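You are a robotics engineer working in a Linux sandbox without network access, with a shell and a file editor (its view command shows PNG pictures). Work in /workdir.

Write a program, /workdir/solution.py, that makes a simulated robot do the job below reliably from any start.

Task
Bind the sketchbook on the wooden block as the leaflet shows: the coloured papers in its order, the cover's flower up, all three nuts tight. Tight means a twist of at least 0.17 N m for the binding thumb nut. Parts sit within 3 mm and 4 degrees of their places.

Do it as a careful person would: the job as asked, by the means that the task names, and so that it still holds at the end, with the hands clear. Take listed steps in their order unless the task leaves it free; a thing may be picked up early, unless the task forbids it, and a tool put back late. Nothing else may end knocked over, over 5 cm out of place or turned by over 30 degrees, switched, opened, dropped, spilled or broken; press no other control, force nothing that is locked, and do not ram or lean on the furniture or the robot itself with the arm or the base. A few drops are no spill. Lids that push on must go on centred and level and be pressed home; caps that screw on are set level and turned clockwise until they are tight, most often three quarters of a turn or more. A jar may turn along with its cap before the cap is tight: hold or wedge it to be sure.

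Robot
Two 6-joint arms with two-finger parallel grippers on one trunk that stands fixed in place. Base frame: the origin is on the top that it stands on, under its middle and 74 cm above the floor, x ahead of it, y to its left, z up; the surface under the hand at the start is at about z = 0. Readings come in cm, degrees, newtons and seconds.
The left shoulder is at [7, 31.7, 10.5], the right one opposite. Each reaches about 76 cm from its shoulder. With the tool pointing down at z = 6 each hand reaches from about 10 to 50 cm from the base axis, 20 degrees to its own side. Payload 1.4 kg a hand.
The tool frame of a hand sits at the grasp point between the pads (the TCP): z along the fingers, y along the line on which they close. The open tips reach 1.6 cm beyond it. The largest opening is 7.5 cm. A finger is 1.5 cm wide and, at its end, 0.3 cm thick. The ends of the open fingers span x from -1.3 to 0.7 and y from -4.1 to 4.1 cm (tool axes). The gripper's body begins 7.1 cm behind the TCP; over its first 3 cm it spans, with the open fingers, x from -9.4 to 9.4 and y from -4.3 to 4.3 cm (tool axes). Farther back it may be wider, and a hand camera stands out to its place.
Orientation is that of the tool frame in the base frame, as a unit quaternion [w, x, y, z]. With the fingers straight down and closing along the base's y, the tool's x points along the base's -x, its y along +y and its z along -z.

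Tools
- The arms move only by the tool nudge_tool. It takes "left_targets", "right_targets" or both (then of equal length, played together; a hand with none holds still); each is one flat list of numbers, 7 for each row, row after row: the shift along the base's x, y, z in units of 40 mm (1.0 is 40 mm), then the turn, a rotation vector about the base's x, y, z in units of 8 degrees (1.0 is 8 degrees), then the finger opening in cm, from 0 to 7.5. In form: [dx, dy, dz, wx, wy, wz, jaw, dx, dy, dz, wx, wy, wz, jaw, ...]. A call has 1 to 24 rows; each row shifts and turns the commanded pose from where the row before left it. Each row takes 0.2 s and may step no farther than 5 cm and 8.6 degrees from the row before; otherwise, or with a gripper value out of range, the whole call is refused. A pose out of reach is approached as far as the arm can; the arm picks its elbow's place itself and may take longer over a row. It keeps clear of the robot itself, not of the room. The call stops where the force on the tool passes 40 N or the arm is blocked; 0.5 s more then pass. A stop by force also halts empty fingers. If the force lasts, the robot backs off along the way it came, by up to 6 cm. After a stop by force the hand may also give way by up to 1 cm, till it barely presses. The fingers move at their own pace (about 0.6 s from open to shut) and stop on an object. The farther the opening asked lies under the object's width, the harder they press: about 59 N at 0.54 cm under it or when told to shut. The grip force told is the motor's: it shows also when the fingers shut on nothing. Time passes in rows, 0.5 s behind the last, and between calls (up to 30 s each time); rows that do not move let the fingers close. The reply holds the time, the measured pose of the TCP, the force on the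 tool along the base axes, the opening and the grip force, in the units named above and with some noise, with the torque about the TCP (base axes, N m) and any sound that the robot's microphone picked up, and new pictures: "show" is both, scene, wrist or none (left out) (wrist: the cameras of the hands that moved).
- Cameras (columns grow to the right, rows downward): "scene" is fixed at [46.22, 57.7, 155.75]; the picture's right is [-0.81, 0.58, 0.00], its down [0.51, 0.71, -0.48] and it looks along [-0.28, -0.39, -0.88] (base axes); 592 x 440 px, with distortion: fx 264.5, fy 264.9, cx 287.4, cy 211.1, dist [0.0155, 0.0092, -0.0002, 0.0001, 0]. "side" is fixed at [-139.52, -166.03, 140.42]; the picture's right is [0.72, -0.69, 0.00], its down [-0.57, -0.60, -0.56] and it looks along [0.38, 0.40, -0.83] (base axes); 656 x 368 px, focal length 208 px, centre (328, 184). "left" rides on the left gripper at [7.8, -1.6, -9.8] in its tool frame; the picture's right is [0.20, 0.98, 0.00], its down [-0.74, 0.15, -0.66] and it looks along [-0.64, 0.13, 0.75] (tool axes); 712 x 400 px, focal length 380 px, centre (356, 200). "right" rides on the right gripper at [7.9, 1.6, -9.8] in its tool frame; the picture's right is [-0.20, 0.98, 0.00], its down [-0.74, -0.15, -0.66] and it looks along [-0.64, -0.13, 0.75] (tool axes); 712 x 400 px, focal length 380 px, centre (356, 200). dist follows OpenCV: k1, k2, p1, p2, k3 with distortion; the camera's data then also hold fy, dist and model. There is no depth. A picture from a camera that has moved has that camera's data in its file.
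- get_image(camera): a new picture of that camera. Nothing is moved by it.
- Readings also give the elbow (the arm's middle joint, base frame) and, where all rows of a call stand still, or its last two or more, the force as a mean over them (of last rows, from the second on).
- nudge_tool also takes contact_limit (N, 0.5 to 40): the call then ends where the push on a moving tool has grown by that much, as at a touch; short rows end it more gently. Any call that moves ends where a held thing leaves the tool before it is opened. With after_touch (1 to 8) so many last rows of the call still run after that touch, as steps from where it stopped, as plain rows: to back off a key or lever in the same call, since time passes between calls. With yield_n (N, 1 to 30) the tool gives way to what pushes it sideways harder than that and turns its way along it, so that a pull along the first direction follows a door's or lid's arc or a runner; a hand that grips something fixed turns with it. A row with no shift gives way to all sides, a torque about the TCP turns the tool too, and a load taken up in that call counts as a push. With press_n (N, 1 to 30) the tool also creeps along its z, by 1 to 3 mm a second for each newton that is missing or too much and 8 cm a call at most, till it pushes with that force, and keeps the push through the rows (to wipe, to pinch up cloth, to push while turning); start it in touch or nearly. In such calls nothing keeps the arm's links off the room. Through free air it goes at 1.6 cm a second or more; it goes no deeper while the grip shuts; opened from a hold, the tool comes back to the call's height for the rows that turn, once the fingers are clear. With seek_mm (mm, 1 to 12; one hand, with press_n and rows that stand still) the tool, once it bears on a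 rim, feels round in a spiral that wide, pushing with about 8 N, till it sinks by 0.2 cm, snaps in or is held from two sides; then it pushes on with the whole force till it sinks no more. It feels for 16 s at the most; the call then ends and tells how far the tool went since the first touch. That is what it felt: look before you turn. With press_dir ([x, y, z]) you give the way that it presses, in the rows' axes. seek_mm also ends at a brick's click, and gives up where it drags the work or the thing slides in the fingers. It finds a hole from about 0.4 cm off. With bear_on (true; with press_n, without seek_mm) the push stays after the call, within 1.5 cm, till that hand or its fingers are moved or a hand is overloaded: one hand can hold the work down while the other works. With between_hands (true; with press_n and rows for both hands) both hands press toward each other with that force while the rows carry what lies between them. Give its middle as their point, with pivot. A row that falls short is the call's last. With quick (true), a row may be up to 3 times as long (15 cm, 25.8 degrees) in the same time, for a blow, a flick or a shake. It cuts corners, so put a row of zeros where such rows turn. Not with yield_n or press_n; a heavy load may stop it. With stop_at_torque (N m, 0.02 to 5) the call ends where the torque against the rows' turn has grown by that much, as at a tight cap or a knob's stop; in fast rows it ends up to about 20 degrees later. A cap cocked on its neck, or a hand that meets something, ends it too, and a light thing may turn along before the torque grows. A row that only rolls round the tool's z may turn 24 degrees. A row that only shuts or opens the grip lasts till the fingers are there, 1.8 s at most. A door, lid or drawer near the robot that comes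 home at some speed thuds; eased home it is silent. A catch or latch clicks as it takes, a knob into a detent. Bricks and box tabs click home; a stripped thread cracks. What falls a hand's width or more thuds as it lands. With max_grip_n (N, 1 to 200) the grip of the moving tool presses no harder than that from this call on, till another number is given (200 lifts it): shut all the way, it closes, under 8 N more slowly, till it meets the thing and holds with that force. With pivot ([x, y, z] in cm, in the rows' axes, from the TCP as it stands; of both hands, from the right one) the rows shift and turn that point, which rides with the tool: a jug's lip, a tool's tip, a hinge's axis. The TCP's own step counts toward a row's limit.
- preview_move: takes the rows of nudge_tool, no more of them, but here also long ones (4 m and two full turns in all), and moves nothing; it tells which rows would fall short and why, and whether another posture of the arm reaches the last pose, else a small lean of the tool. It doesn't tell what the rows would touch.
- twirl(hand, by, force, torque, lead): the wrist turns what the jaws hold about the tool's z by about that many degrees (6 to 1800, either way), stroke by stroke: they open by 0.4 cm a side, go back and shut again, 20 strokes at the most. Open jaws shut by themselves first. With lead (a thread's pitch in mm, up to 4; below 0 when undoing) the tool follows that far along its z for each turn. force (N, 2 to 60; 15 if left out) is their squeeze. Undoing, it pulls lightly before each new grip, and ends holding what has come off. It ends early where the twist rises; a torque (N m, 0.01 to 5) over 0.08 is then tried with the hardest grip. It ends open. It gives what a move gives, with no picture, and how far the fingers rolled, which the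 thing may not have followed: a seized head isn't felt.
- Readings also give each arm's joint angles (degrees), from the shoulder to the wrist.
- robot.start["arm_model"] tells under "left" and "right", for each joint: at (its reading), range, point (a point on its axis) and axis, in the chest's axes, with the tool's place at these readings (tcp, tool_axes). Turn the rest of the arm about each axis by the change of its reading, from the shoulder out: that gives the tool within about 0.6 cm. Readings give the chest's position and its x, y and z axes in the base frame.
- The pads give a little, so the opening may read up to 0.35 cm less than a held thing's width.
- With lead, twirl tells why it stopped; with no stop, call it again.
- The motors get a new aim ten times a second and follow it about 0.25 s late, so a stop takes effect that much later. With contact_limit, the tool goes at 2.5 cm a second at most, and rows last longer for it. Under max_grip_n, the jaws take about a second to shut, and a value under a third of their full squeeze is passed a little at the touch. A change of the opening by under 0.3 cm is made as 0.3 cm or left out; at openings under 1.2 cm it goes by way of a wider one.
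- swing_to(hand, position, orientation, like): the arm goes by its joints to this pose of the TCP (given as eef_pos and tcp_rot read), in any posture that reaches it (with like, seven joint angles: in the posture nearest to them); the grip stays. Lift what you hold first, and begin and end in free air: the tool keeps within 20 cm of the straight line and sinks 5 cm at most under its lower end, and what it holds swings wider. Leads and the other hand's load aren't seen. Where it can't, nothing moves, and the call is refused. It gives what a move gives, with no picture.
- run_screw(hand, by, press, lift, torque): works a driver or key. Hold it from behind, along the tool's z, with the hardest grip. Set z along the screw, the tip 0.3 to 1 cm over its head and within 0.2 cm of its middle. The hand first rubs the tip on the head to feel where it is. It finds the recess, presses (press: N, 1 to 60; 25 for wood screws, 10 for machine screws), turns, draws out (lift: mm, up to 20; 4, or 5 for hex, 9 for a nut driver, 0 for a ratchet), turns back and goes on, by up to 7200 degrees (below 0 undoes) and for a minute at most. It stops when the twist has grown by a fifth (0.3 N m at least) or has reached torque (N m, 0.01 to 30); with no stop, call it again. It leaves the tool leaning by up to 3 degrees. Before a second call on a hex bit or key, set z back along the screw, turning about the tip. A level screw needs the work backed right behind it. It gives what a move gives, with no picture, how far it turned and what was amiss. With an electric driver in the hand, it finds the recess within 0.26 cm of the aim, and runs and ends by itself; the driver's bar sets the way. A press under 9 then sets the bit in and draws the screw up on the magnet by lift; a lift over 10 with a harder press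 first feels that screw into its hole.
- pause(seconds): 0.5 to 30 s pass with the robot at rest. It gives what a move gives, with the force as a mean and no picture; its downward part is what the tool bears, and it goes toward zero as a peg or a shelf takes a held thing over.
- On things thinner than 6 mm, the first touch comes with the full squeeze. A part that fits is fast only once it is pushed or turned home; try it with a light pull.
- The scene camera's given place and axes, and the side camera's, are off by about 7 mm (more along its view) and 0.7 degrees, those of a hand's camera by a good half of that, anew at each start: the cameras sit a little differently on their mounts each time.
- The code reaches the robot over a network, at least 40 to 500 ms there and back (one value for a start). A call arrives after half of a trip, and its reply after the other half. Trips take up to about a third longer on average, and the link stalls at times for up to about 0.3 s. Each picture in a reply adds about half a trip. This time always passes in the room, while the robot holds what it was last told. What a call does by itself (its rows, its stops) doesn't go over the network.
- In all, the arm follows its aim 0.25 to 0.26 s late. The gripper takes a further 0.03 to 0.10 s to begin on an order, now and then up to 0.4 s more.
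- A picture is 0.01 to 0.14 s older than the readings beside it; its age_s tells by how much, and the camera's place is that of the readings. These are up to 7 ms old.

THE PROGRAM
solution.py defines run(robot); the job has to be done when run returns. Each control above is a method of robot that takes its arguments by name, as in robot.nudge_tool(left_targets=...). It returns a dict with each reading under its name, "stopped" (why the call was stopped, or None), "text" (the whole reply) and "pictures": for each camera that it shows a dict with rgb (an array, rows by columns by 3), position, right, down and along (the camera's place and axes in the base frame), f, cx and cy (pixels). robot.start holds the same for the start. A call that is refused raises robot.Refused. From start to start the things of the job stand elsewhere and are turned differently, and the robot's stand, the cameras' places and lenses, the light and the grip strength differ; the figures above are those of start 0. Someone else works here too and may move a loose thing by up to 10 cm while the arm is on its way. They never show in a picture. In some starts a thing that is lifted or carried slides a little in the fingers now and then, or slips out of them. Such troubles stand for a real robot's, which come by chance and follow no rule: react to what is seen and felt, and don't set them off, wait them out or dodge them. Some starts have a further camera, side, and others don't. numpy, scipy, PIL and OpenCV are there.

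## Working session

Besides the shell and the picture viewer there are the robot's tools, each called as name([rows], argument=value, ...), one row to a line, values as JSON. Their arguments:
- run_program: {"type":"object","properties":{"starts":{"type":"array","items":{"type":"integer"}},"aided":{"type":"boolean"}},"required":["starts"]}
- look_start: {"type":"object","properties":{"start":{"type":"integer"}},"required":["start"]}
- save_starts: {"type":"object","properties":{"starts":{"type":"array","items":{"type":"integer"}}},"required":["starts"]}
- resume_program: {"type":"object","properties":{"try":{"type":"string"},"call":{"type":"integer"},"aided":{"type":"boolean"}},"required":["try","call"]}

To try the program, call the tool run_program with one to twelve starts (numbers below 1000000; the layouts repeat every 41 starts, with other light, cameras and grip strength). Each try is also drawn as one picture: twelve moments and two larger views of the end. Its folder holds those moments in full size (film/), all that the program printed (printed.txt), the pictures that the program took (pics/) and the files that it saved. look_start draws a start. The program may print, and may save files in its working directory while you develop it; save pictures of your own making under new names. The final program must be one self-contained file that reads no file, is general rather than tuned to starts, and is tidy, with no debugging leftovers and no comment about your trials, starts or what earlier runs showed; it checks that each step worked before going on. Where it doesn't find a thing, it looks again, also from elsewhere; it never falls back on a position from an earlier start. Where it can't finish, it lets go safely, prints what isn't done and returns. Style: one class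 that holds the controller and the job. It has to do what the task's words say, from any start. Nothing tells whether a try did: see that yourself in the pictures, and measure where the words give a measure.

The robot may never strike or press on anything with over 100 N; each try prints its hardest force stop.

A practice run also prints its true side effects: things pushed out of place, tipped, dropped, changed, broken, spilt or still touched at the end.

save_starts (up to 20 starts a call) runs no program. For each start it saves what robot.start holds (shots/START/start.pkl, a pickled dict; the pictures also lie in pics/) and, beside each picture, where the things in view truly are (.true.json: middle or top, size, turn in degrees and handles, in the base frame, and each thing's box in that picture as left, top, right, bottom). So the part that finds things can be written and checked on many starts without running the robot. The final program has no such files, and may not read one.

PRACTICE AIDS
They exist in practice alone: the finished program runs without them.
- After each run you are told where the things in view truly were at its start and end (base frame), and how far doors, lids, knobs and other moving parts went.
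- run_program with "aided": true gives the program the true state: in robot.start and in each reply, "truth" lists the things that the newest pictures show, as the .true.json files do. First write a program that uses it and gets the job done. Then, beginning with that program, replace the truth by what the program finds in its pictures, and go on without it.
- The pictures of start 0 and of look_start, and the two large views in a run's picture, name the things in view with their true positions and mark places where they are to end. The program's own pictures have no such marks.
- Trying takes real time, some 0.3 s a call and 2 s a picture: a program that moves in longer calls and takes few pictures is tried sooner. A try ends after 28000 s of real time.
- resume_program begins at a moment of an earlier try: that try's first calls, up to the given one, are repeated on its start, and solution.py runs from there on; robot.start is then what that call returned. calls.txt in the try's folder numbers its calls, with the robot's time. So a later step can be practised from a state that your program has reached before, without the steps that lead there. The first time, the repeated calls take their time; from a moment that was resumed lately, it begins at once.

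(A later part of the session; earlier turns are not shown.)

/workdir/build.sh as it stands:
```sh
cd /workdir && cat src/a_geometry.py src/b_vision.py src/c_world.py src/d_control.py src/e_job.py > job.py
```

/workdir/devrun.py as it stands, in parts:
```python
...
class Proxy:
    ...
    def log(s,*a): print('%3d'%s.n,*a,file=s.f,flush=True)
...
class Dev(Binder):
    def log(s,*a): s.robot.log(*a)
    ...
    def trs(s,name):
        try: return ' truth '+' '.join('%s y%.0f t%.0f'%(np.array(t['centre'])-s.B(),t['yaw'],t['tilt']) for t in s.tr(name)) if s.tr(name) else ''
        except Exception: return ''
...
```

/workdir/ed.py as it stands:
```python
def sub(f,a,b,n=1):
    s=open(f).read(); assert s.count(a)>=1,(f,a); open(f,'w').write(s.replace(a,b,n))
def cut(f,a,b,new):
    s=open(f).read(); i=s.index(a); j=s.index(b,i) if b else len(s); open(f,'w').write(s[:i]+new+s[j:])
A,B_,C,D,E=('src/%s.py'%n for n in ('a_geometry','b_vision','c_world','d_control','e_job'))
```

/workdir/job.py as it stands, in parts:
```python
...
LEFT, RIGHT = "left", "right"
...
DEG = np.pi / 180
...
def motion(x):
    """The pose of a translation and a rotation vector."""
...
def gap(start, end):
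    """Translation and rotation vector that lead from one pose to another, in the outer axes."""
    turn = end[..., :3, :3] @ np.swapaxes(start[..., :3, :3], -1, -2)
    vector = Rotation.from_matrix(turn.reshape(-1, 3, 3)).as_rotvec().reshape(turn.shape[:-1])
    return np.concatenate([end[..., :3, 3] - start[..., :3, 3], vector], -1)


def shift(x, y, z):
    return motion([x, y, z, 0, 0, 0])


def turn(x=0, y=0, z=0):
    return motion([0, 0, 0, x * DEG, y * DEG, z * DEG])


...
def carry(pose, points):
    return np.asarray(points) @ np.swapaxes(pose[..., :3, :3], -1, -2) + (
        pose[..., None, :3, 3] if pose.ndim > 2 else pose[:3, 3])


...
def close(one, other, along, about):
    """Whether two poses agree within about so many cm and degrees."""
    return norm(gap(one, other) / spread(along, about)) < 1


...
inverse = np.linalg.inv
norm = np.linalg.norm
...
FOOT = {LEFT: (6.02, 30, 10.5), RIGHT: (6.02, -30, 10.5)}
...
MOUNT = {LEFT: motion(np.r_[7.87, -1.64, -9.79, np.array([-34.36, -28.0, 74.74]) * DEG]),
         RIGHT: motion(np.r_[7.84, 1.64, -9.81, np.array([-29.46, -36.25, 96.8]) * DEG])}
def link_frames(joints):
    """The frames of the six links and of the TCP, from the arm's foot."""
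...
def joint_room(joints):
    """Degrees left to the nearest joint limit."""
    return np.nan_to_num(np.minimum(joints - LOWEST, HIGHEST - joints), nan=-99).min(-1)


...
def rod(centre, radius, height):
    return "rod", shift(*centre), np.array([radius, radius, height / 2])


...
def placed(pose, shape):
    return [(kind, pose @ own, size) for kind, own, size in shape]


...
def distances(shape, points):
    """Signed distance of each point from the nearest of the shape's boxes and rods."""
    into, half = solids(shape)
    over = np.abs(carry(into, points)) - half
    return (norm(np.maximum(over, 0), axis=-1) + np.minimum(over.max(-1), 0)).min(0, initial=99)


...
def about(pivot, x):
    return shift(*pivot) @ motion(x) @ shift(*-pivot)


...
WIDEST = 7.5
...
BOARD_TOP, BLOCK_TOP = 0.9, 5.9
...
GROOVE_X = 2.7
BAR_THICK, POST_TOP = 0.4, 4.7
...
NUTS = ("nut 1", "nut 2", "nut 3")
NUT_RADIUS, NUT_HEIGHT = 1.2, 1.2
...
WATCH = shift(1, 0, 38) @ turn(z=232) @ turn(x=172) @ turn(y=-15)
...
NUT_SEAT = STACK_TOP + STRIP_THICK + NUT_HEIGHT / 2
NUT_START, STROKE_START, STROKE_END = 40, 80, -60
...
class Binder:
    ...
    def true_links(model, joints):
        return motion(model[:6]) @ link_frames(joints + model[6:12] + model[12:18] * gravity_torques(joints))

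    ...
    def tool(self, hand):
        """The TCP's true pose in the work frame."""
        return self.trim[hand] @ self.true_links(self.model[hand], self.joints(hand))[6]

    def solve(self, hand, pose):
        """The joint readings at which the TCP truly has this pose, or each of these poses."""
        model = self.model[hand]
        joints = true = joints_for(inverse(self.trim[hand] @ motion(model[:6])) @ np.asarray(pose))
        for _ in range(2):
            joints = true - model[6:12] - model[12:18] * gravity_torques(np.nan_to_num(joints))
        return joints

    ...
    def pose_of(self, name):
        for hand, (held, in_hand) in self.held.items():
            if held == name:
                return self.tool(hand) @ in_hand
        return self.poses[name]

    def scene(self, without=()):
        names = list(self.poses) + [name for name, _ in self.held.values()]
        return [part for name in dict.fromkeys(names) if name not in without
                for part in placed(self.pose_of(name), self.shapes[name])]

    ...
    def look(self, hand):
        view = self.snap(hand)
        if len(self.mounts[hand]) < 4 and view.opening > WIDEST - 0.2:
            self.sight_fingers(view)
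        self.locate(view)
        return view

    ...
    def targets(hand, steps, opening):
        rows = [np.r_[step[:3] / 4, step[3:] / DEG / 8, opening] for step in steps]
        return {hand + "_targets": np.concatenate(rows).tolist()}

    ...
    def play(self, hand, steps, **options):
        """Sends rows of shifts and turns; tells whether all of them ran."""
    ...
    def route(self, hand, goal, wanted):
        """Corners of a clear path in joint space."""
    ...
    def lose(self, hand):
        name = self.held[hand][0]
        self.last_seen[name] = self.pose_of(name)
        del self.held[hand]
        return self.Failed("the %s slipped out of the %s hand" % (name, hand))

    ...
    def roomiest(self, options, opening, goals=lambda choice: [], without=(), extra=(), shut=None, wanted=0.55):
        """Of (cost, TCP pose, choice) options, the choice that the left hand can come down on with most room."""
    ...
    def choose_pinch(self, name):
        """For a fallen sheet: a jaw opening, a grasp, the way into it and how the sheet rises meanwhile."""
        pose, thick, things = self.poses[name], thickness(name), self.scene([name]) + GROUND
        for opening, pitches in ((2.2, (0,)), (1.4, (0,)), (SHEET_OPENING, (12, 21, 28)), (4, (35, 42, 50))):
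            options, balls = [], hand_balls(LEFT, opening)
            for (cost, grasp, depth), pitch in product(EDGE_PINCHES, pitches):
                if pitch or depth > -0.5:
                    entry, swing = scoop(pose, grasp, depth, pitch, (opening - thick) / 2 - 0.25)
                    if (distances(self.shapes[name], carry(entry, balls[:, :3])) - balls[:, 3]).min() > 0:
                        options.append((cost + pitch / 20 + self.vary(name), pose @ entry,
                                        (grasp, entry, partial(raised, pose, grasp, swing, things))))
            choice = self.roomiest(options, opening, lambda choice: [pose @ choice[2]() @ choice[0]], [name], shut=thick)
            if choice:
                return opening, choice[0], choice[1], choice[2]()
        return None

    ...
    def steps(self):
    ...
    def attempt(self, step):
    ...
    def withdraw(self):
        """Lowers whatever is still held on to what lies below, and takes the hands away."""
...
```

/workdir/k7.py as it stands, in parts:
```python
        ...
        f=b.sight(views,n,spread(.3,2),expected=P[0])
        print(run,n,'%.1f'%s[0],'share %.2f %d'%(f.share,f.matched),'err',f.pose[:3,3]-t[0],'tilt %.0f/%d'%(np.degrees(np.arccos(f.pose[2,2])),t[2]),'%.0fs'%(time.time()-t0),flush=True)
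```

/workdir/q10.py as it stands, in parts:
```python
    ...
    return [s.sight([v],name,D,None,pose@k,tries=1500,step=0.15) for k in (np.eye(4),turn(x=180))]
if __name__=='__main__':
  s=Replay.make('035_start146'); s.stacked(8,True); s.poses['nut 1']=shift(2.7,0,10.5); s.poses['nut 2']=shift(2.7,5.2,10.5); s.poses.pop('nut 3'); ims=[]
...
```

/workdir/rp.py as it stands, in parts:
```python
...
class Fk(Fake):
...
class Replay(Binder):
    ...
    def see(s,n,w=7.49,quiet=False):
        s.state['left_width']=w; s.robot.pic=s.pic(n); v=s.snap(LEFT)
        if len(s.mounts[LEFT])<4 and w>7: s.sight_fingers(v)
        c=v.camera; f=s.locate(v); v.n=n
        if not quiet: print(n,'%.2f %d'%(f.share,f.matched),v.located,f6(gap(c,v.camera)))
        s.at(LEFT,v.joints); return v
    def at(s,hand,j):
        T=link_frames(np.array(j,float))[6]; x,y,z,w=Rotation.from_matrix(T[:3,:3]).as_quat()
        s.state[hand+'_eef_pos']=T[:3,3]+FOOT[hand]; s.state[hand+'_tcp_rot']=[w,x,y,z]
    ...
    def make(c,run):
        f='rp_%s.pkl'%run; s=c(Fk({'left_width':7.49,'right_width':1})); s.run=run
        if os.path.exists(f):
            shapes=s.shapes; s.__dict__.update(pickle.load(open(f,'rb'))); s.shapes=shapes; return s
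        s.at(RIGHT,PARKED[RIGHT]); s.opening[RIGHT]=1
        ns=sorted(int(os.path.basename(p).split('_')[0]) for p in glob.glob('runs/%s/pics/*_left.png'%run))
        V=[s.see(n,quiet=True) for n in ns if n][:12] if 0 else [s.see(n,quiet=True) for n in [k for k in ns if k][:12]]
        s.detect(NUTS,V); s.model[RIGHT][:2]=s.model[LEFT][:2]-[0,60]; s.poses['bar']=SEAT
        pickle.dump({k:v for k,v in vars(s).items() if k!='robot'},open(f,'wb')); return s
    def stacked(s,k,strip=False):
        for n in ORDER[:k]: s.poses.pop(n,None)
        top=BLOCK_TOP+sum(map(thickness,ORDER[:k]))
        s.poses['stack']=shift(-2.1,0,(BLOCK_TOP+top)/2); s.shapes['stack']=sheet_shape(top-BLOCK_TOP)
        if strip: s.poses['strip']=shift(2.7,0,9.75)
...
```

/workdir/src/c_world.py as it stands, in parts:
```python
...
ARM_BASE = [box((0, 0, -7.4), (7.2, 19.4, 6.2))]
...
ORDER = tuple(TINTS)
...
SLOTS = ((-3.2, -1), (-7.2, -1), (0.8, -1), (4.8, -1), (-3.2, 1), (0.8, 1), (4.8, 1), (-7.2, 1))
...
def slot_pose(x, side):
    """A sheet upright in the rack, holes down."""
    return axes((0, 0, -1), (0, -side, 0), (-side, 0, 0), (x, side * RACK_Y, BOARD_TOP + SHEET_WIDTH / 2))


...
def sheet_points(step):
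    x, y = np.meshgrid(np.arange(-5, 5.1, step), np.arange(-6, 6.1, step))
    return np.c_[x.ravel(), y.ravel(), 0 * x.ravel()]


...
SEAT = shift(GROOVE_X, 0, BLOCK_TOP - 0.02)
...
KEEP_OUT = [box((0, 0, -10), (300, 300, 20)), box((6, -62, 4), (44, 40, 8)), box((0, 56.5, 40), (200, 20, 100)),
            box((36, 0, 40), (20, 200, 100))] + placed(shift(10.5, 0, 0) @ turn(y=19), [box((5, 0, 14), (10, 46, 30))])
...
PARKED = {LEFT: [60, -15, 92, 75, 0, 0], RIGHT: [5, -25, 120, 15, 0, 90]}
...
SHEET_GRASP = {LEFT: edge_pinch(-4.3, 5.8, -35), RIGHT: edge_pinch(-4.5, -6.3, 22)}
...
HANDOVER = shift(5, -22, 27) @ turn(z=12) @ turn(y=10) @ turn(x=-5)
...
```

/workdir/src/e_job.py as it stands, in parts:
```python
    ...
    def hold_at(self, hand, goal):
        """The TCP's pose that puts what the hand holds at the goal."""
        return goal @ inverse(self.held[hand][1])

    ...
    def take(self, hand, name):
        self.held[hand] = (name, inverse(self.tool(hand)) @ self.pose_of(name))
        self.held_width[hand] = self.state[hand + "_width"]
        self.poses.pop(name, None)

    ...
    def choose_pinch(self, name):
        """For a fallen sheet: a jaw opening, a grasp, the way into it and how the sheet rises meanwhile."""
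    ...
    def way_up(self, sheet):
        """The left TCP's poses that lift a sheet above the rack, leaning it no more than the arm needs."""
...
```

```bash
cd /workdir && for f in $(grep -l "slipped" runs/*/dev.log); do grep -n -B3 -A0 "TROUBLE.*slipped" $f | grep -v "locate\|^--" | sed -E 's/ +/ /g; s/\["?.(left|right) joints allow.*//' | cut -c1-170 | sed "s|^|$(echo $f | cut -d/ -f2) |" | grep -v "!! nudge_tool None \[\]" | tail -4; done 2>/dev/null | grep -v "^0[01]" | head -70
```

```text
022_start100 393-379 line left [ 0.8 -19.72 11.11] err [0.06 -0.09 0.05 | -0.10 0.05 -0.03] F[-2. -0. -2.] T[-0.04 0. 0. ] w2.58 room 24
022_start100 394-380 jaws left 0 F[-1. -0. 0.] T[ 0.02 -0.01 -0.01] w0.42 g 54.0
022_start100 395-381 !! nudge_tool stopped in row 7 (left hand): the held thing left the tool; the commanded pose is now the measured one []
022_start100 396:381 TROUBLE the brown paper slipped out of the left hand
022_start103 511-506 step left [0.00 0.00 4.00 | 0.00 0.00 0.00] went [0.04 -0.07 4.03 | -0.01 -0.00 0.00] F[ 1. -2. -0.] T[-0.04 0. 0.04] w2.07
022_start103 512-506 route left 1 vias to [ 9. 19. 77. 77. 11. -82.] 0.0s
022_start103 513-507 !! nudge_tool stopped in row 15 (left hand): the held thing left the tool; the commanded pose is now the measured one ['heard: thud']
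022_start103 514:507 TROUBLE the strip slipped out of the left hand
022_start94 88- 77 line left [ -3.21 -19.69 11.09] err [0.03 -0.06 -0.05 | -0.22 -0.06 -0.11] F[-3. 0. -1.] T[-0.06 -0.04 0.01] w2.58 room 27
022_start94 89- 78 jaws left 0 F[-1. 0. 0.] T[ 0.01 -0.01 -0.04] w0.20 g 50.6
022_start94 90- 79 !! nudge_tool stopped in row 14 (left hand): the held thing left the tool; the commanded pose is now the measured one []
022_start94 91: 79 TROUBLE the back cover slipped out of the left hand
022_start97 107- 97 PASS left (-4.3 5.9 a-35 f0) to (-5.2 -5.5 a22 f0) at [5.00 -22.00 27.00 | -6.02 9.44 12.40]
022_start97 108- 97 route left 0 vias to [-31. -32. 141. -15. 6. 78.] 0.2s
022_start97 109- 98 !! nudge_tool stopped in row 4 (left hand): the held thing left the tool; the commanded pose is now the measured one []
022_start97 110: 98 TROUBLE the back cover slipped out of the left hand
025_start114 552-527 step left [0.00 0.00 4.00 | 0.00 0.00 0.00] went [0.07 0.02 3.97 | -0.01 0.01 -0.00] F[-1. 0. -2.] T[ 0.02 -0.03 0.01] w2.28
025_start114 553-527 route left 0 vias to [ 29. -3. 89. 64. -27. -95.] 0.1s
025_start114 554-528 !! nudge_tool stopped in row 6 (left hand): the held thing left the tool; the commanded pose is now the measured one []
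025_start114 555:528 TROUBLE the nut 1 slipped out of the left hand
025_start115 687-666 !! nudge_tool stopped in row 5 (left hand): the held thing left the tool; the commanded pose is now the measured one []
025_start115 688-666 TROUBLE the left arm was stopped: stopped in row 5 (left hand): the held thing left the tool; the commanded pose is now the measured one
025_start115 689-666 route left 0 vias to [ 26. 0. 88. 66. -21. -101.] 0.1s
025_start115 690:667 TROUBLE the nut 2 slipped out of the left hand
028_start102 598-582 step left [0.00 0.00 4.00 | 0.00 0.00 0.00] went [-0.06 -0.00 3.90 | -0.02 -0.14 0.02] F[ 0. 0. -2.] T[ 0. 0.03 -0.03] w2.16
028_start102 599-582 route left 0 vias to [ 28. 0. 87. 66. -24. -105.] 0.1s
028_start102 600-583 !! nudge_tool stopped in row 10 (left hand): the held thing left the tool; the commanded pose is now the measured one []
028_start102 601:583 TROUBLE the nut 1 slipped out of the left hand
028_start111 301-287 line left [ -7.2 -19.7 11.1] err [0.05 -0.04 -0.05 | -0.07 0.02 0.18] F[ 1. -0. -0.] T[ 0.01 -0.01 0.04] w2.63 room 28
028_start111 302-288 jaws left 0 F[-1. 0. 1.] T[ 0.01 -0.02 -0.04] w0.42 g 56.2
028_start111 303-289 !! nudge_tool stopped in row 13 (left hand): the held thing left the tool; the commanded pose is now the measured one ['heard: thud']
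028_start111 304:289 TROUBLE the blue paper slipped out of the left hand
030_start111 374-355 PASS left (-4.2 5.8 a-35 f0) to (-4.5 -6.3 a22 f0) at [5.00 -22.00 27.00 | -6.02 9.44 12.40]
030_start111 375-355 route left 0 vias to [-31. -28. 140. -14. 9. 81.] 0.1s
030_start111 376-356 !! nudge_tool stopped in row 7 (left hand): the held thing left the tool; the commanded pose is now the measured one ['heard: thud']
030_start111 377:356 TROUBLE the brown paper slipped out of the left hand
030_start119 546-536 step left [0.00 0.00 4.00 | 0.00 0.00 0.00] went [0.04 -0.00 3.84 | 0.00 -0.01 -0.00] F[ 1. 0. -2.] T[-0.01 -0.01 0.01] w2.30
030_start119 547-536 route left 2 vias to [ 28. -0. 88. 66. -25. -100.] 0.2s
030_start119 548-537 !! nudge_tool stopped in row 16 (left hand): the held thing left the tool; the commanded pose is now the measured one ['heard: thud']
030_start119 549:537 TROUBLE the nut 1 slipped out of the left hand
030_start120 90- 78 line left [ -3.21 -19.7 11.09] err [0.04 -0.03 0.02 | -0.20 -0.07 0.05] F[-2. 1. -2.] T[-0.01 -0.03 -0.02] w2.58 room 34
030_start120 91- 79 jaws left 0 F[ 1. 0. -1.] T[-0.1 0. -0.03] w0.21 g 52.1
030_start120 92- 80 !! nudge_tool stopped in row 15 (left hand): the held thing left the tool; the commanded pose is now the measured one ['heard: thud']
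030_start120 93: 80 TROUBLE the back cover slipped out of the left hand
030_start121 755-742 line left [-22.65 2.31 1.82] err [-0.12 -0.09 0.02 | -0.06 0.07 -0.04] F[-3. 0. 2.] T[-0.03 0.02 0.03] w3.95 room 24
030_start121 756-743 jaws left 0 F[0. 1. 1.] T[0.02 0.05 0. ] w2.17 g 21.7
030_start121 757-744 !! nudge_tool stopped in row 5 (left hand): the held thing left the tool; the commanded pose is now the measured one []
030_start121 758:744 TROUBLE the nut 3 slipped out of the left hand
030_start123 611-566 step left [0.00 0.00 4.00 | 0.00 0.00 0.00] went [-0.15 -0.06 3.84 | -0.07 0.06 -0.33] F[ 1. 1. -1.] T[-0.04 -0.01 -0.05] w2.07
030_start123 612-566 route left 1 vias to [ 10. 20. 76. 78. 9. -82.] 0.1s
030_start123 613-567 !! nudge_tool stopped in row 6 (left hand): the held thing left the tool; the commanded pose is now the measured one []
030_start123 614:567 TROUBLE the strip slipped out of the left hand
```

```bash
cd /workdir && cat > drop.py <<'E'
from rp import *
import mujoco
def q(P):
    x,y,z,w=Rotation.from_matrix(P[:3,:3]).as_quat(); return '%f %f %f %f'%(w,x,y,z)
def geom(kind,P,size):
    p='%f %f %f'%tuple(P[:3,3]/100)
    if kind=='box': return '<geom type="box" pos="%s" quat="%s" size="%f %f %f"/>'%(p,q(P),*(size/100))
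    if kind in('rod','hub') and size[2]>0: return '<geom type="cylinder" pos="%s" quat="%s" size="%f %f"/>'%(p,q(P),size[0]/100,size[2]/100)
    return ''
def fall(static,free,vel,T=2.5,mu=.6):
    """free: {name:(pose,shape)}; first one gets vel"""
    x='<mujoco><option timestep="0.002" cone="elliptic"/><default><geom friction="%f .005 .0005" solref="0.006 1" condim="4" density="800"/></default><worldbody>'%mu
    x+=''.join(geom(*g) for g in static)
    for n,(P,sh) in free.items(): x+='<body pos="%f %f %f" quat="%s"><freejoint/>%s</body>'%(*(P[:3,3]/100),q(P),''.join(geom(*g) for g in sh))
    m=mujoco.MjModel.from_xml_string(x+'</worldbody></mujoco>'); d=mujoco.MjData(m); d.qvel[:6]=vel
    mujoco.mj_step(m,d,int(T/.002)); out={}
    for k,n in enumerate(free):
        P=np.eye(4); P[:3,:3]=d.xmat[k+1].reshape(3,3); P[:3,3]=d.xpos[k+1]*100; out[n]=P
    return out
def world(rnd):
    s=Replay(Fk({'left_width':7.49,'right_width':1})); B=[(41,34),(36,34),(41,39),(36,39)][rnd.integers(4)]
    for h in FOOT: s.model[h][:3]=np.add(FOOT[h],(-B[0],-B[1],0))
    s.at(RIGHT,PARKED[RIGHT]); s.at(LEFT,PARKED[LEFT]); s.B=B; s.opening={LEFT:.5,RIGHT:2.6}
    pa=list(rnd.permutation(SLOTS[1:7])); co=list(rnd.permutation([SLOTS[0],SLOTS[7]]))
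    s.slots={n:slot_pose(x,int(sd)) for n,(x,sd) in zip(ORDER,[co[0]]+pa+[co[1]])}; s.poses.update(s.slots); s.poses['bar']=SEAT
    return s
def statics(s,without):
    return s.scene(without)+KEEP_OUT+[g for h in FOOT for g in placed(motion(s.model[h][:6]),ARM_BASE+[rod((0,0,-2),5.25,16)])]
def sheet_case(seed):
    rnd=np.random.default_rng(seed); s=world(rnd); k=int(rnd.integers(8)); name=ORDER[k]
    if k: s.stacked(k)
    s.at(LEFT,s.solve(LEFT,s.poses[name]@SHEET_GRASP[LEFT])) if joint_room(s.solve(LEFT,s.poses[name]@SHEET_GRASP[LEFT]))>-90 else 1/0
    s.take(LEFT,name); way=s.way_up(s.pose_of(name)); J=list(s.solve(LEFT,way)); s.at(LEFT,J[-1])
    if rnd.random()<.55: t=rnd.uniform(1,len(J)-1); j=J[int(t)]+(t%1)*(J[int(t)+1]-J[int(t)]); v=[0,0,.05]
    else:
        c=s.route(LEFT,s.solve(LEFT,s.hold_at(LEFT,HANDOVER)),2.0); pts=np.vstack([np.linspace(a,b,int(np.abs(a-b).max()/2)+2) for a,b in zip(c,c[1:])])
        i=int(rnd.uniform(0,.7)*(len(pts)-1)); j=pts[i]; d=np.diff(s.true_links(s.model[LEFT],pts[i:i+2])[:,6,:3,3],axis=0)[0]; v=d/(norm(d)+1e-6)*.1
    s.at(LEFT,j); P=s.pose_of(name); g=s.tool(LEFT)[:3,3]
    Q=about(g,np.r_[0,0,0,P[:3,2]*np.sign(np.cross(P[:3,3]-g,[0,0,-1])@P[:3,2])*rnd.uniform(0,15)*DEG])@P
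    if distances(s.scene([name]),carry(Q,sheet_points(.5)*[1.18,1.23,0])).min()>.2: P=Q
    s.last_seen[name]=s.pose_of(name); del s.held[LEFT]
    others=[n for n in ORDER[k+1:]]+['strip']
    free={name:(P,s.shapes[name]),**{n:(shift(0,0,.01)@s.poses[n],s.shapes[n]) for n in others}}
    out=fall(statics(s,others),free,np.r_[v+rnd.normal(0,.02,3),rnd.normal(0,.5,3)],mu=rnd.uniform(.4,.9))
    s.moved=[n for n in others if not close(out[n],s.poses[n],1.5,8)]; s.poses.update(out); s.at(LEFT,PARKED[LEFT])
    return s,name
if __name__=='__main__':
    for seed in range(int(sys.argv[1]),int(sys.argv[2])):
        try: s,name=sheet_case(seed)
        except Exception as e: print(seed,'skip',repr(e)[:50]); continue
        P=s.poses[name]; t=time.time(); r=s.choose_pinch(name)
        print(seed,name[:7],s.B,'from',s.last_seen[name][:3,3].round(),'to',P[:3,3].round(1),'tilt %.0f'%np.degrees(np.arccos(abs(P[2,2]))),s.moved or '','->',('o%.1f p%.0f'%(r[0],norm(gap(r[1],r[2])[3:])/DEG)) if r else 'NONE','%.0fs'%(time.time()-t),flush=True)
E
export OMP_NUM_THREADS=1 OPENBLAS_NUM_THREADS=1; (timeout 500 python3 drop.py 0 50 > o0.txt 2>&1 & timeout 500 python3 drop.py 50 100 > o1.txt 2>&1; wait); cat o0.txt o1.txt | grep -c . ; cat o0.txt o1.txt | grep "NONE\|skip\|Error" | sed -E 's/ +/ /g'; cat o0.txt o1.txt | grep -o "\-> [^ ]* [^ ]*" | grep -v NONE | sort | uniq -c
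```

```text
100
21 back co (36, 34) from [ 8. -11. 31.] to [ 10.7 -16.4 5.9] tilt 56 -> NONE 35s
84 yellow (41, 39) from [10. 11. 37.] to [12. 18.2 5.6] tilt 70 -> NONE 19s
      1 -> o1.4 p0
     59 -> o2.2 p0
      7 -> o2.6 p12
     11 -> o2.6 p21
     10 -> o2.6 p28
      1 -> o4.0 p35
      3 -> o4.0 p42
      6 -> o4.0 p50
```

```bash
cd /workdir && cat o0.txt o1.txt | sed -E 's/ +/ /g; s/\[ /[/g' | grep -v "o2.2 p0" | cut -c1-130; echo; cat o0.txt o1.txt | sed -E 's/ +/ /g; s/\[ /[/g' | grep "o2.2 p0" | grep "'" | cut -c1-150
```

```text
0 white p (36, 39) from [5. 14. 36.] to [4.3 12.3 4.4] tilt 29 -> o1.4 p0 2s
4 pink pa (41, 39) from [-9. -26. 20.] to [-17.3 -23.1 2.4] tilt 15 -> o4.0 p35 18s
8 brown p (41, 39) from [6. -25. 23.] to [4.7 -23.7 4.1] tilt 0 -> o4.0 p50 18s
9 green p (36, 34) from [13. -7. 35.] to [-0.5 -12.1 5.4] tilt 38 -> o2.6 p21 6s
11 pink pa (41, 34) from [2. 24. 24.] to [-5.6 19.2 3.4] tilt 14 -> o2.6 p12 1s
14 brown p (41, 34) from [7. -26. 23.] to [4.2 -23.8 4.1] tilt 0 -> o2.6 p28 5s
17 yellow (41, 39) from [-8. -26. 14.] to [-14. -22. 3.] tilt 15 -> o2.6 p28 11s
19 pink pa (41, 39) from [5. -24. 23.] to [4.8 -21.9 4.1] tilt 22 -> o2.6 p28 9s
21 back co (36, 34) from [8. -11. 31.] to [10.7 -16.4 5.9] tilt 56 -> NONE 35s
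22 green p (36, 39) from [-10. -26. 22.] to [-15.5 -23.3 2.6] tilt 1 -> o4.0 p42 33s
23 back co (41, 34) from [-8. 27. 38.] to [-16.7 25.8 1. ] tilt 0 -> o2.6 p21 11s
25 white p (41, 39) from [-4. 26. 23.] to [-10.3 21.4 3.5] tilt 23 -> o2.6 p28 7s
27 front c (41, 34) from [-8. 25. 23.] to [-17.2 23.9 1. ] tilt 0 -> o2.6 p21 11s
32 green p (36, 39) from [3. -24. 24.] to [4.8 -23. 4.1] tilt 0 -> o4.0 p50 14s
33 blue pa (36, 39) from [4. 26. 19.] to [3.3 22.7 4.1] tilt 0 -> o4.0 p50 21s
35 back co (41, 34) from [-7. 26. 15.] to [-5.1 24.1 9.1] tilt 59 -> o2.6 p12 5s
38 back co (41, 34) from [-8. 26. 20.] to [-16.9 20.4 1. ] tilt 0 -> o2.6 p21 12s
43 front c (41, 39) from [-9. 26. 38.] to [-9.8 24. 3.5] tilt 25 -> o2.6 p28 6s
44 brown p (41, 39) from [0. -26. 13.] to [-5.7 -21.5 4. ] tilt 21 -> o2.6 p12 1s
46 front c (41, 39) from [-7. 26. 18.] to [1.3 18. 4.8] tilt 8 -> o2.6 p12 4s
49 blue pa (41, 34) from [-5. 25. 23.] to [-14.7 18.7 1.1] tilt 0 -> o2.6 p21 11s
53 yellow (36, 39) from [5. -24. 24.] to [12.1 -17.9 5.6] tilt 71 -> o4.0 p42 47s
54 blue pa (36, 34) from [-3. 26. 15.] to [0.8 24.2 7.9] tilt 45 -> o2.6 p21 7s
57 green p (41, 34) from [4. 26. 19.] to [0.8 24.9 7.9] tilt 45 -> o2.6 p12 13s
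62 back co (36, 34) from [2. -26. 22.] to [10.4 -22.6 5.7] tilt 53 -> o4.0 p42 20s
63 green p (36, 34) from [-7. -26. 13.] to [-17.2 -20.1 2.2] tilt 10 -> o4.0 p50 37s
65 white p (41, 34) from [7. -26. 23.] to [6.3 -24.9 4.8] tilt 35 -> o2.6 p28 17s
68 green p (36, 34) from [1. -26. 23.] to [-4. -28.6 4.1] tilt 0 -> o2.6 p21 3s
75 green p (41, 39) from [2. -25. 23.] to [4.9 -22.4 4.1] tilt 0 -> o4.0 p50 21s
76 front c (41, 39) from [-7. 26. 17.] to [0.6 22.6 4. ] tilt 0 -> o2.6 p12 2s
78 back co (41, 39) from [-4. 23. 37.] to [-10. 16.8 5.1] tilt 44 -> o2.6 p28 3s
82 pink pa (41, 39) from [-6. -25. 22.] to [-9.2 -28. 4.1] tilt 11 -> o2.6 p28 3s
84 yellow (41, 39) from [10. 11. 37.] to [12. 18.2 5.6] tilt 70 -> NONE 19s
88 green p (41, 39) from [-2. 29. 38.] to [-2.7 33.9 8.2] tilt 52 -> o2.6 p21 2s
90 pink pa (41, 39) from [-10. 28. 39.] to [-16. 27.6 1.1] tilt 0 -> o2.6 p21 15s
91 yellow (41, 39) from [10. 2. 33.] to [9.2 -1.5 12.3] tilt 41 -> o2.6 p28 2s
93 front c (36, 39) from [4. 18. 27.] to [6.3 15.4 5.5] tilt 49 -> o2.6 p12 6s
94 back co (41, 34) from [-7. 26. 17.] to [-4.2 17.3 9.5] tilt 65 -> o2.6 p28 3s
96 front c (36, 39) from [-5. -25. 22.] to [-9.9 -21.3 3.7] tilt 17 -> o2.6 p21 4s
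97 front c (41, 34) from [-8. 26. 19.] to [-15.2 26.5 1. ] tilt 0 -> o4.0 p50 36s
99 blue pa (36, 39) from [1. -25. 22.] to [-3.6 -26.1 4.1] tilt 0 -> o2.6 p21 3s
```

```bash
cd /workdir && sed -n 872,895p runs/035_start146/calls.txt | tr '\n' ';'; echo; cat q11.py; python3 - <<'E'
import glob,os,json
run='035_start149'
calls=[l.split() for l in open('/workdir/runs/%s/calls.txt'%run)]
imgs=[c for c in calls if c[-1]=='get_image']
pics=sorted(int(os.path.basename(p).split('_')[0]) for p in glob.glob('/workdir/runs/%s/pics/*.png'%run) if not os.path.basename(p).startswith('000'))
print(len(imgs),len(pics))
for c,p in zip(imgs,pics):
    if 675<p<716: print(c[:2],p,end='; ')
E
```

```text
872 1645.0 s nudge_tool;873 1645.4 s get_image;874 1647.5 s nudge_tool;875 1648.7 s nudge_tool;876 1649.8 s nudge_tool;877 1650.9 s nudge_tool;878 1653.1 s nudge_tool;879 1655.2 s nudge_tool;880 1657.5 s nudge_tool;881 1659.0 s nudge_tool;882 1660.8 s nudge_tool;883 1666.6 s nudge_tool;884 1669.2 s nudge_tool;885 1669.5 s get_image;886 1672.6 s nudge_tool;887 1673.0 s get_image;888 1674.6 s preview_move;889 1675.0 s preview_move;890 1675.4 s preview_move;891 1675.9 s preview_move;892 1676.3 s preview_move;893 1676.7 s preview_move;894 1677.1 s preview_move;895 1677.5 s preview_move;
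from rp import *
s=Replay.make('035_start149'); s.stacked(8,True); s.last_seen['nut 1']=s.poses.pop('nut 1')
V=[s.see(n) for n in (703,705,707,709,712)]
for k in (2,3,5):
    t=time.time(); s.detect(['nut 1'],V[:k]); print(k,time.time()-t,s.poses.get('nut 1',np.eye(4))[:3,2:].T); P=s.poses.pop('nut 1',None)
sheet([tile(s,v,'nut 1',P,NUT_FROM_AFAR,20,.25) for v in V])
s.poses['nut 1']=P; pickle.dump({k:v for k,v in vars(s).items() if k!='robot'},open('q11.pkl','wb'))
262 262
['625', '914.6'] 677; ['627', '917.0'] 679; ['632', '923.8'] 684; ['637', '932.5'] 689; ['639', '935.0'] 691; ['650', '953.3'] 703; ['652', '955.5'] 705; ['654', '958.9'] 707; ['656', '962.4'] 709; ['659', '971.0'] 712; ['662', '980.7'] 715; 
```

```bash
cd /workdir && python3 - <<'E'
from ed import *
sub(E,"""            choice = self.roomiest(options, opening, lambda choice: [pose @ choice[2]() @ choice[0]], [name], shut=thick)
            if choice:
                return opening, choice[0], choice[1], choice[2]()
""","""            found = self.roomiest(options, opening, lambda choice: [pose @ choice[2]() @ choice[0]], [name], shut=thick)
            if found:
                return opening, found[0], found[1], found[2]()
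""")
E
sh build.sh; awk 'length>120' job.py | wc -l
cat > nut_stub.py <<'E'
import sys; sys.path.insert(0,'/workdir')
from devrun import *
from rp import Replay
class T(Dev):
    def drop_on_way(s,goal,rnd,most=.8,pace=2.5):
        """dev only: lets go of the held thing somewhere on the way"""
        c=s.route(LEFT,goal,2.0); steps=[]
        for a,b in zip(c,c[1:]):
            fine=link_frames(np.linspace(a,b,21))[:,6]; mv=gap(fine[:-1],fine[1:])
            n=int(20*max(norm(mv[:,:3],axis=1).max()/pace,norm(mv[:,3:],axis=1).max()/DEG/(2*pace)))+1
            t=link_frames(np.linspace(a,b,n+1))[:,6]; steps+=list(gap(t[:-1],t[1:]))
        k=int(rnd.uniform(.05,most)*len(steps)); s.play(LEFT,steps[:max(k-3,0)]); name=s.held[LEFT][0]
        s.opening[LEFT]=s.state['left_width']+1.2
        r=s.targets(LEFT,steps[max(k-3,0):k]+[np.zeros(6)][:k==0],0)['left_targets']+s.targets(LEFT,steps[k:k+3],s.opening[LEFT])['left_targets']
        s.state=s.robot.nudge_tool(left_targets=r); s.log('DROPPED',name,'at',s.pose_of(name)[:3,3]); s.lose(LEFT)
def run(robot):
    late=robot.start['t']>1300
    run_,n,B=('035_start146',884,(36,39)) if late else ('035_start149',649,(41,34))
    os.chdir('/workdir'); r=Replay.make(run_); r.stacked(8,True); os.chdir(CWD)
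    s=T.__new__(T); s.__dict__.update({k:v for k,v in vars(r).items() if k not in('robot','run')}); s.robot=Proxy(robot,n); s.robot.cap=9000
    s._B=np.array([*B,0.]); s.opening={LEFT:WIDEST,RIGHT:1.0}; s.state=robot.pause(seconds=0.5); rnd=np.random.default_rng(1)
    s.threaded=list(ORDER)+['strip']
    if late:
        s.poses['nut 1']=shift(2.7,0,NUT_SEAT+.05); s.poses['nut 2']=shift(2.7,5.2,NUT_SEAT+.05); s.poses.pop('nut 3',None); s.last_seen['nut 3']=shift(-9,-30,5); todo=['nut 3']*5
    else:
        s.last_seen['nut 1']=s.poses.pop('nut 1'); todo=['nut 1','nut 2','nut 3']*3
    s.log('nuts',{k:s.poses[k][:3,3] for k in NUTS if k in s.poses}); s.look(LEFT)
    on_tip=shift(GROOVE_X,0,BLOCK_TOP+POST_TOP+NUT_HEIGHT/2)@turn(z=NUT_START)
    for name in todo:
        s.nt=0
        try:
            s.attempt(partial(s.fetch,name,[on_tip@shift(0,0,2),on_tip@turn(z=STROKE_END-NUT_START)]))
            s.look(LEFT); s.log('HELD',name,s.trs(name)); s.drop_on_way(s.solve(LEFT,WATCH@inverse(MOUNT[LEFT])),rnd)
            s.attempt(partial(s.find,name))
        except s.Failed as e: s.log('GAVE UP',name,e); print('gave up',name,e)
        except Exception: traceback.print_exc(limit=-3,file=sys.stdout); break
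    s.withdraw()
CWD=os.getcwd()
E
cp nut_stub.py solution.py
```

```text
0
```

resume_program(try="035_start149", call=649, aided=true)

```text
start 149: the program ran to its end; ended at 2724 s after 1326 calls; force stops 1, the hardest at 50 N; side effects: none; picture: runs/036_start149/film.png
truly, at the start (base frame, cm): post bar middle [20.3, 64.9, 3.5], turned 158.0 degrees; back cover middle [37.8, 8.5, 6.8], turned 90.0 degrees; white paper block middle [41.8, 59.5, 6.8], turned 90.0 degrees; yellow paper block middle [45.8, 8.5, 6.8], turned 90.0 degrees; pink paper block middle [45.8, 59.5, 6.8], turned 90.0 degrees; blue paper block middle [33.8, 8.5, 6.8], turned 90.0 degrees; green paper block middle [37.8, 59.5, 6.8], turned 90.0 degrees; brown paper block middle [41.8, 8.5, 6.8], turned 90.0 degrees; front cover middle [33.8, 59.5, 6.8], turned 90.0 degrees; spine strip middle [25.5, 7.0, 2.2], turned -90.0 degrees; binding thumb nut middle [25.1, 55.7, 1.5], turned 115.0 degrees; binding thumb nut middle [22.9, 39.7, 1.5], turned 100.0 degrees; binding thumb nut middle [30.3, 24.9, 1.5], turned -111.0 degrees; yellow t-shirt middle [43.7, -21.0, 2.2], its own corners (two of the hem, then the upper outer ends) [[38.7, -23.3, 0.3], [44.1, -20.4, 0.2], [46.9, -27.2, 0.1], [39.3, -9.5, 0.1]], the middle of its top edge [48.2, -17.5, 0.2], 22% lying open; bookbinding board middle [35.0, 34.0, 2.0], turned -90.0 degrees; binding block middle [41.0, 34.0, 3.4], turned -90.0 degrees
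truly, at the end (base frame, cm): post bar middle [43.7, 34.0, 8.0], turned 90.0 degrees; back cover middle [38.9, 33.8, 6.1], turned 91.0 degrees; white paper block middle [39.0, 33.9, 6.4], turned -89.0 degrees; yellow paper block middle [39.0, 33.9, 6.9], turned 90.0 degrees; pink paper block middle [39.0, 33.9, 7.4], turned -90.0 degrees; blue paper block middle [39.0, 33.9, 7.9], turned 90.0 degrees; green paper block middle [39.0, 33.9, 8.4], turned -90.0 degrees; brown paper block middle [39.0, 34.0, 8.9], turned 90.0 degrees; front cover middle [39.0, 34.0, 9.3], turned -90.0 degrees; spine strip middle [43.8, 34.0, 9.7], turned 90.0 degrees; binding thumb nut middle [42.9, 31.2, 10.6], turned -52.0 degrees; binding thumb nut middle [30.7, 19.8, 1.5], turned 53.0 degrees; binding thumb nut middle [32.7, 49.5, 1.5], turned 140.0 degrees; yellow t-shirt middle [43.7, -21.0, 2.2], its own corners (two of the hem, then the upper outer ends) [[38.7, -23.3, 0.3], [44.1, -20.4, 0.2], [46.9, -27.2, 0.1], [39.3, -9.5, 0.1]], the middle of its top edge [48.2, -17.5, 0.2], 22% lying open; bookbinding board middle [35.0, 34.0, 2.0], turned -90.0 degrees; binding block middle [41.0, 34.0, 3.4], turned -90.0 degrees
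Trouble: the nut 1 could not be picked up.
Trouble: the nut 1 could not be picked up.
Trouble: the nut 1 could not be picked up.
Trouble: the nut 1 slipped out of the left hand.
Trouble: the nut 1 slipped out of the left hand.
Trouble: the left arm was stopped: stopped in row 3 (left hand): the force on the tool passed its limit at 50 N (the readings are from after the stop); the commanded pose is now the measured one.
Trouble: the nut 1 slipped out of the left hand.
Trouble: the nut 1 could not be picked up.
Trouble: the nut 1 slipped out of the left hand.
Trouble: the nut 3 slipped out of the left hand.
```

```bash
cd /workdir && cp job.py solution.py; grep -E "DROPPED|HELD|detect|TROUBLE|SHOVE|jaws left 0 |MARK|MEETS" runs/036_start149/dev.log | sed -E 's/ +/ /g; s/\[ /[/g' | cut -c1-230 | head -120
```

```text
655 detect 2 3s [('nut 1', '[-14.30 23.66 2.05 | -41.99 79.50 44.46]')] truth [-14.3 23.6 2. ] y147 t90 [-18.1 5.7 1.5] y100 t0 [-10.7 -9.1 1.5] y-111 t0
666 jaws left 0 F[-1. 0. 1.] T[0.02 -0.01 0.01] w2.23 g 20.7
681 jaws left 0 F[0. -0. -1.] T[-0.02 0.01 0.04] w2.14 g 26.2
697 jaws left 0 F[0. 0. 0.] T[0. 0.03 -0.03] w2.14 g 25.4
716 jaws left 0 F[0. -1. -0.] T[0.01 -0.01 0.03] w2.14 g 25.6
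737 jaws left 0 F[0. 0. -0.] T[0.01 0.01 0.01] w2.14 g 25.2
755 jaws left 0 F[-0. 1. -0.] T[-0.01 0.01 -0.02] w2.14 g 25.6
777 jaws left 0 F[-0. 0. 0.] T[0. 0.01 -0.04] w2.14 g 26.3
794 jaws left 0 F[0. -0. 0.] T[0. 0. 0.] w2.14 g 25.5
805 TROUBLE the nut 1 could not be picked up
814 jaws left 0 F[-0. 0. 0.] T[-0.01 -0.05 -0.01] w2.14 g 25.9
835 jaws left 0 F[0. -0. -1.] T[0.03 -0.02 -0.01] w2.14 g 25.5
854 jaws left 0 F[0. 0. 0.] T[-0.03 0.02 0.01] w2.14 g 25.5
873 jaws left 0 F[1. 0. 1.] T[-0.05 0.06 0.03] w2.14 g 25.4
892 jaws left 0 F[0. -0. 0.] T[0. 0. 0.01] w2.14 g 25.1
913 jaws left 0 F[1. 0. -0.] T[0.02 0. 0.04] w2.14 g 26.0
933 jaws left 0 F[0. -0. 0.] T[0.03 0.01 0.01] w2.14 g 25.4
953 jaws left 0 F[2. -1. 1.] T[-0.02 0.06 0.01] w2.14 g 26.3
965 TROUBLE the nut 1 could not be picked up
976 jaws left 0 F[-0. 0. 1.] T[0.04 -0.01 0.02] w2.14 g 25.8
997 jaws left 0 F[2. 1. 2.] T[0.02 0.04 0.01] w2.14 g 25.7
1016 jaws left 0 F[0. 0. 0.] T[-0.02 0.03 0.02] w2.14 g 25.8
1036 jaws left 0 F[0. -1. 0.] T[-0.01 -0.01 -0.01] w2.14 g 25.6
1056 jaws left 0 F[1. -0. -0.] T[-0.04 0. 0.03] w2.14 g 25.8
1074 jaws left 0 F[-2. -1. 0.] T[0. -0.03 0. ] w2.14 g 25.7
1092 jaws left 0 F[-1. -0. 0.] T[0.01 0. -0.01] w2.14 g 25.9
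1113 jaws left 0 F[1. -1. 0.] T[0.01 0.06 -0.01] w2.14 g 25.7
1122 TROUBLE the nut 1 could not be picked up
1133 jaws left 0 F[2. -0. -0.] T[-0.02 0. 0.01] w2.14 g 26.5
1137 TROUBLE the nut 1 slipped out of the left hand
1143 detect 2 3s [('nut 1', '[-16.74 16.08 1.48 | 0.00 0.00 0.00]')] truth [-16.7 16.1 1.5] y167 t0 [-18.1 5.7 1.5] y100 t0 [-10.7 -9.1 1.5] y-111 t0
1152 jaws left 0 F[0. -1. -0.] T[0.02 -0.01 -0.03] w2.29 g 20.6
1153 MARK nut 1 t 1573.2
1154 HELD nut 1 truth [-16.6 16.1 5.4] y166 t0 [-18.1 5.7 1.5] y100 t0 [-10.7 -9.1 1.5] y-111 t0
1156 DROPPED nut 1 at [-8.86 8.67 12.95]
1161 detect 2 3s [('nut 1', '[-8.51 7.07 1.41 | 180.00 0.00 0.00]')] truth [-8.5 7.1 1.5] y-165 t180 [-18.1 5.7 1.5] y100 t0 [-10.7 -9.1 1.5] y-111 t0
1161 MARK nut 1 t 1585.7
1168 jaws left 0 F[-1. -3. 12.] T[0.35 -0.48 -0.02] w2.14 g 24.8
1169 MARK nut 2 t 1606.2
1170 HELD nut 2 truth [-8.5 7.1 1.5] y-165 t180 [-18.1 5.7 1.5] y100 t0 [-10.7 -9.1 5.1] y-118 t1
1172 DROPPED nut 2 at [2.6 -2.08 22.92]
1177 detect 2 2s [('nut 2', '[-7.98 -19.14 1.51 | 180.00 0.00 0.00]')] truth [-8.5 7.1 1.5] y-165 t180 [-18.1 5.7 1.5] y100 t0 [-7.9 -19.1 1.5] y-16 t180
1177 MARK nut 2 t 1617.7
1187 jaws left 0 F[-1. -0. -1.] T[0. -0.03 -0.01] w2.26 g 25.8
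1188 MARK nut 3 t 1640.1
1189 HELD nut 3 truth [-8.5 7.1 1.5] y-165 t180 [-18.1 5.7 5.5] y100 t0 [-7.9 -19.1 1.5] y-16 t180
1191 DROPPED nut 3 at [-16.1 5. 8.6]
1197 detect 2 3s [('nut 3', '[-17.00 5.50 1.47 | 0.00 0.00 0.00]')] truth [-8.5 7.1 1.5] y-165 t180 [-17. 5.5 1.5] y129 t0 [-7.9 -19.1 1.5] y-16 t180
1197 MARK nut 3 t 1653.8
1207 jaws left 0 F[-1. -1. -0.] T[0.01 -0.03 -0.02] w2.29 g 25.4
1227 jaws left 0 F[-0. -2. -0.] T[0.04 -0.01 0.01] w2.14 g 26.2
1244 jaws left 0 F[0. -0. -0.] T[0.01 0. 0.01] w0.03 g 0.0
1252 detect 2 2s [('nut 1', '[-17.02 -9.00 2.10 | -30.57 85.95 30.62]')] truth [-17. -9. 2.] y129 t90 [-17. 5.5 1.5] y129 t0 [-7.9 -19.1 1.5] y-16 t180
1252 MEETS [-81. -0. 142. 69. 40. 52.]
1261 jaws left 0 F[0. -1. 0.] T[-0.05 0.06 -0.04] w2.14 g 25.3
1264 TROUBLE the nut 1 slipped out of the left hand
1270 detect 2 2s [('nut 1', '[-23.69 -14.53 0.61 | 180.00 0.00 0.00]')] truth [-23.7 -14.5 0.6] y-91 t180 [-17. 5.5 1.5] y129 t0 [-7.9 -19.1 1.5] y-16 t180
1270 MEETS [-92. -28. 144. 76. 40. -103.]
1270 MEETS [9. -30. 145. 76. -41. 105.]
1278 jaws left 0 F[-1. -2. 0.] T[-0.01 -0.01 0.01] w2.14 g 25.7
1303 jaws left 0 F[-1. -2. 3.] T[-0.11 0.37 0.05] w2.14 g 25.3
1313 TROUBLE the left arm was stopped: stopped in row 3 (left hand): the force on the tool passed its limit at 50 N (the readings are from after the stop); the commanded pose is now the measured one
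1315 TROUBLE the nut 1 slipped out of the left hand
1321 detect 2 2s [('nut 1', '[-16.94 -13.28 1.48 | 0.00 0.00 0.00]')] truth [-17. 5.5 1.5] y129 t0 [-7.9 -19.1 1.5] y-16 t180
1336 jaws left 0 F[0. -1. 0.] T[0.02 0.01 0.03] w2.11 g 25.4
1359 jaws left 0 F[-2. -2. 9.] T[-0.56 0.87 0.1 ] w2.14 g 26.0
1380 jaws left 0 F[-1. -1. 3.] T[-0.13 0.27 0.06] w2.11 g 26.0
1399 jaws left 0 F[0. -2. 0.] T[0.01 -0.02 -0.03] w2.11 g 26.0
1418 jaws left 0 F[-1. -4. 6.] T[-0.35 0.63 0.19] w2.14 g 26.0
1435 jaws left 0 F[-1. 0. 4.] T[-0.3 0.45 0.03] w2.14 g 25.9
1454 jaws left 0 F[-1. 0. 0.] T[-0.01 -0.02 0. ] w0.09 g 0.0
1456 TROUBLE the nut 1 could not be picked up
1462 detect 2 3s [('nut 1', None)] truth [-16.9 -8.8 2. ] y-51 t90 [-17. 5.5 1.5] y129 t0 [-7.9 -19.1 1.5] y-16 t180
1465 detect 3 4s [('nut 1', None)] truth [-16.9 -8.8 2. ] y-51 t90 [-17. 5.5 1.5] y129 t0 [-7.9 -19.1 1.5] y-16 t180
1470 detect 5 6s [('nut 1', None)] truth [-17. 5.5 1.5] y129 t0 [-7.9 -19.1 1.5] y-16 t180
1480 detect 9 9s [('nut 1', '[-17.01 -8.81 2.04 | -30.12 85.36 30.36]')] truth [-17. 5.5 1.5] y129 t0 [-7.9 -19.1 1.5] y-16 t180
1480 MEETS [-79. 6. 138. 72. 38. 58.]
1489 jaws left 0 F[-1. 1. -0.] T[0. 0.02 -0.01] w2.23 g 26.2
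1491 TROUBLE the nut 1 slipped out of the left hand
1497 detect 2 2s [('nut 1', '[-19.75 -9.64 1.46 | 0.00 0.00 0.00]')] truth [-19.7 -9.6 1.5] y-48 t0 [-17. 5.5 1.5] y129 t0 [-7.9 -19.1 1.5] y-16 t180
1508 jaws left 0 F[-0. 0. 0.] T[0.01 -0.01 -0.02] w2.17 g 25.9
1509 MARK nut 1 t 2196.4
1510 HELD nut 1 truth [-19.6 -9.7 5.4] y-52 t0 [-17. 5.5 1.5] y129 t0 [-7.9 -19.1 1.5] y-16 t180
1513 DROPPED nut 1 at [-2.47 -3.74 20.44]
1519 detect 2 2s [('nut 1', '[-4.28 -6.36 10.16 | 0.00 0.00 0.00]')] truth [-4.1 -6.4 10.1] y139 t0 [-17. 5.5 1.5] y129 t0 [-7.9 -19.1 1.5] y-16 t180
1519 MARK nut 1 t 2218.0
1529 jaws left 0 F[0. 0. 0.] T[-0.03 -0.01 -0.02] w2.11 g 25.8
1546 jaws left 0 F[-1. 1. 1.] T[-0.07 0.05 0.04] w0.00 g 40.7
1554 detect 2 3s [('nut 2', None)] truth [-4.1 -6.4 10.1] y139 t0 [-17. 5.5 1.5] y129 t0 [-17. -8.8 2. ] y-50 t90
1557 detect 3 3s [('nut 2', None)] truth [-4.1 -6.4 10.1] y139 t0 [-17. 5.5 1.5] y129 t0 [-17. -8.8 2. ] y-50 t90
1562 detect 5 5s [('nut 2', None)] truth [-17. 5.5 1.5] y129 t0 [-17. -8.8 2. ] y-50 t90
1572 detect 9 8s [('nut 2', '[-17.09 -8.84 2.03 | -30.11 85.79 30.58]')] truth [-17. 5.5 1.5] y129 t0 [-17. -8.8 2. ] y-50 t90
1572 MEETS [-82. 0. 142. 69. 40. 51.]
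1581 jaws left 0 F[-1. -0. -0.] T[0.04 -0.01 0.01] w2.14 g 25.9
1599 jaws left 0 F[-1. -0. 1.] T[-0.03 -0.03 -0.01] w2.20 g 25.5
1622 jaws left 0 F[-0. -0. 0.] T[-0.01 -0.02 0. ] w2.17 g 20.4
1623 MARK nut 2 t 2425.4
1624 HELD nut 2 truth [-17. 5.5 1.5] y129 t0 [-16.9 -9.4 5.3] y-134 t0
1626 DROPPED nut 2 at [-13.49 -7.83 10.45]
1632 detect 2 2s [('nut 2', None)] truth [-4.1 -6.4 10.1] y139 t0 [-17. 5.5 1.5] y129 t0 [-15.4 -8.9 2. ] y-47 t90
1635 detect 3 3s [('nut 2', None)] truth [-4.1 -6.4 10.1] y139 t0 [-17. 5.5 1.5] y129 t0 [-15.4 -8.9 2. ] y-47 t90
1639 detect 5 5s [('nut 2', '[-15.49 -8.87 2.04 | 102.90 41.24 -100.80]')] truth [-17. 5.5 1.5] y129 t0 [-15.4 -8.9 2. ] y-47 t90
1639 MARK nut 2 t 2464.9
1646 jaws left 0 F[-0. 0. -0.] T[0.04 0.01 -0.02] w2.17 g 26.4
1647 MARK nut 3 t 2485.1
1648 HELD nut 3 truth [-16.9 5.5 5.4] y130 t0 [-15.4 -8.9 2. ] y-47 t90
1650 DROPPED nut 3 at [-11.73 3.04 11.77]
1656 detect 2 2s [('nut 3', None)] truth [-4.1 -6.4 10.1] y139 t0 [-13.6 0.6 1.5] y152 t180 [-15.4 -8.9 2. ] y-47 t90
1659 detect 3 3s [('nut 3', '[-13.67 0.65 1.47 | 180.00 0.00 0.00]')] truth [-4.1 -6.4 10.1] y139 t0 [-13.6 0.6 1.5] y152 t180 [-15.4 -8.9 2. ] y-47 t90
1659 MARK nut 3 t 2517.0
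1668 jaws left 0 F[-2. 1. -0.] T[0.02 0.04 0.05] w2.29 g 24.9
1669 MARK nut 1 t 2540.8
1670 HELD nut 1 truth [-4.1 -6.4 14.1] y139 t0 [-13.6 0.6 1.5] y152 t180 [-15.4 -8.9 2. ] y-47 t90
1672 DROPPED nut 1 at [0.45 -1.97 21.07]
1677 detect 2 2s [('nut 1', '[1.82 -2.76 10.53 | 180.00 0.00 0.00]')] truth [1.9 -2.8 10.6] y-52 t180 [-13.6 0.6 1.5] y152 t180 [-15.4 -8.9 2. ] y-47 t90
1677 MARK nut 1 t 2552.4
1687 jaws left 0 F[0. 0. -0.] T[0. -0.01 -0.04] w2.14 g 25.9
1709 jaws left 0 F[-0. 0. -0.] T[0.03 0.04 0.01] w2.17 g 25.6
1710 MARK nut 2 t 2610.3
1711 HELD nut 2 truth [1.9 -2.8 10.6] y-52 t180 [-13.6 0.6 1.5] y152 t180 [-17. 12.1 5.3] y47 t0
```

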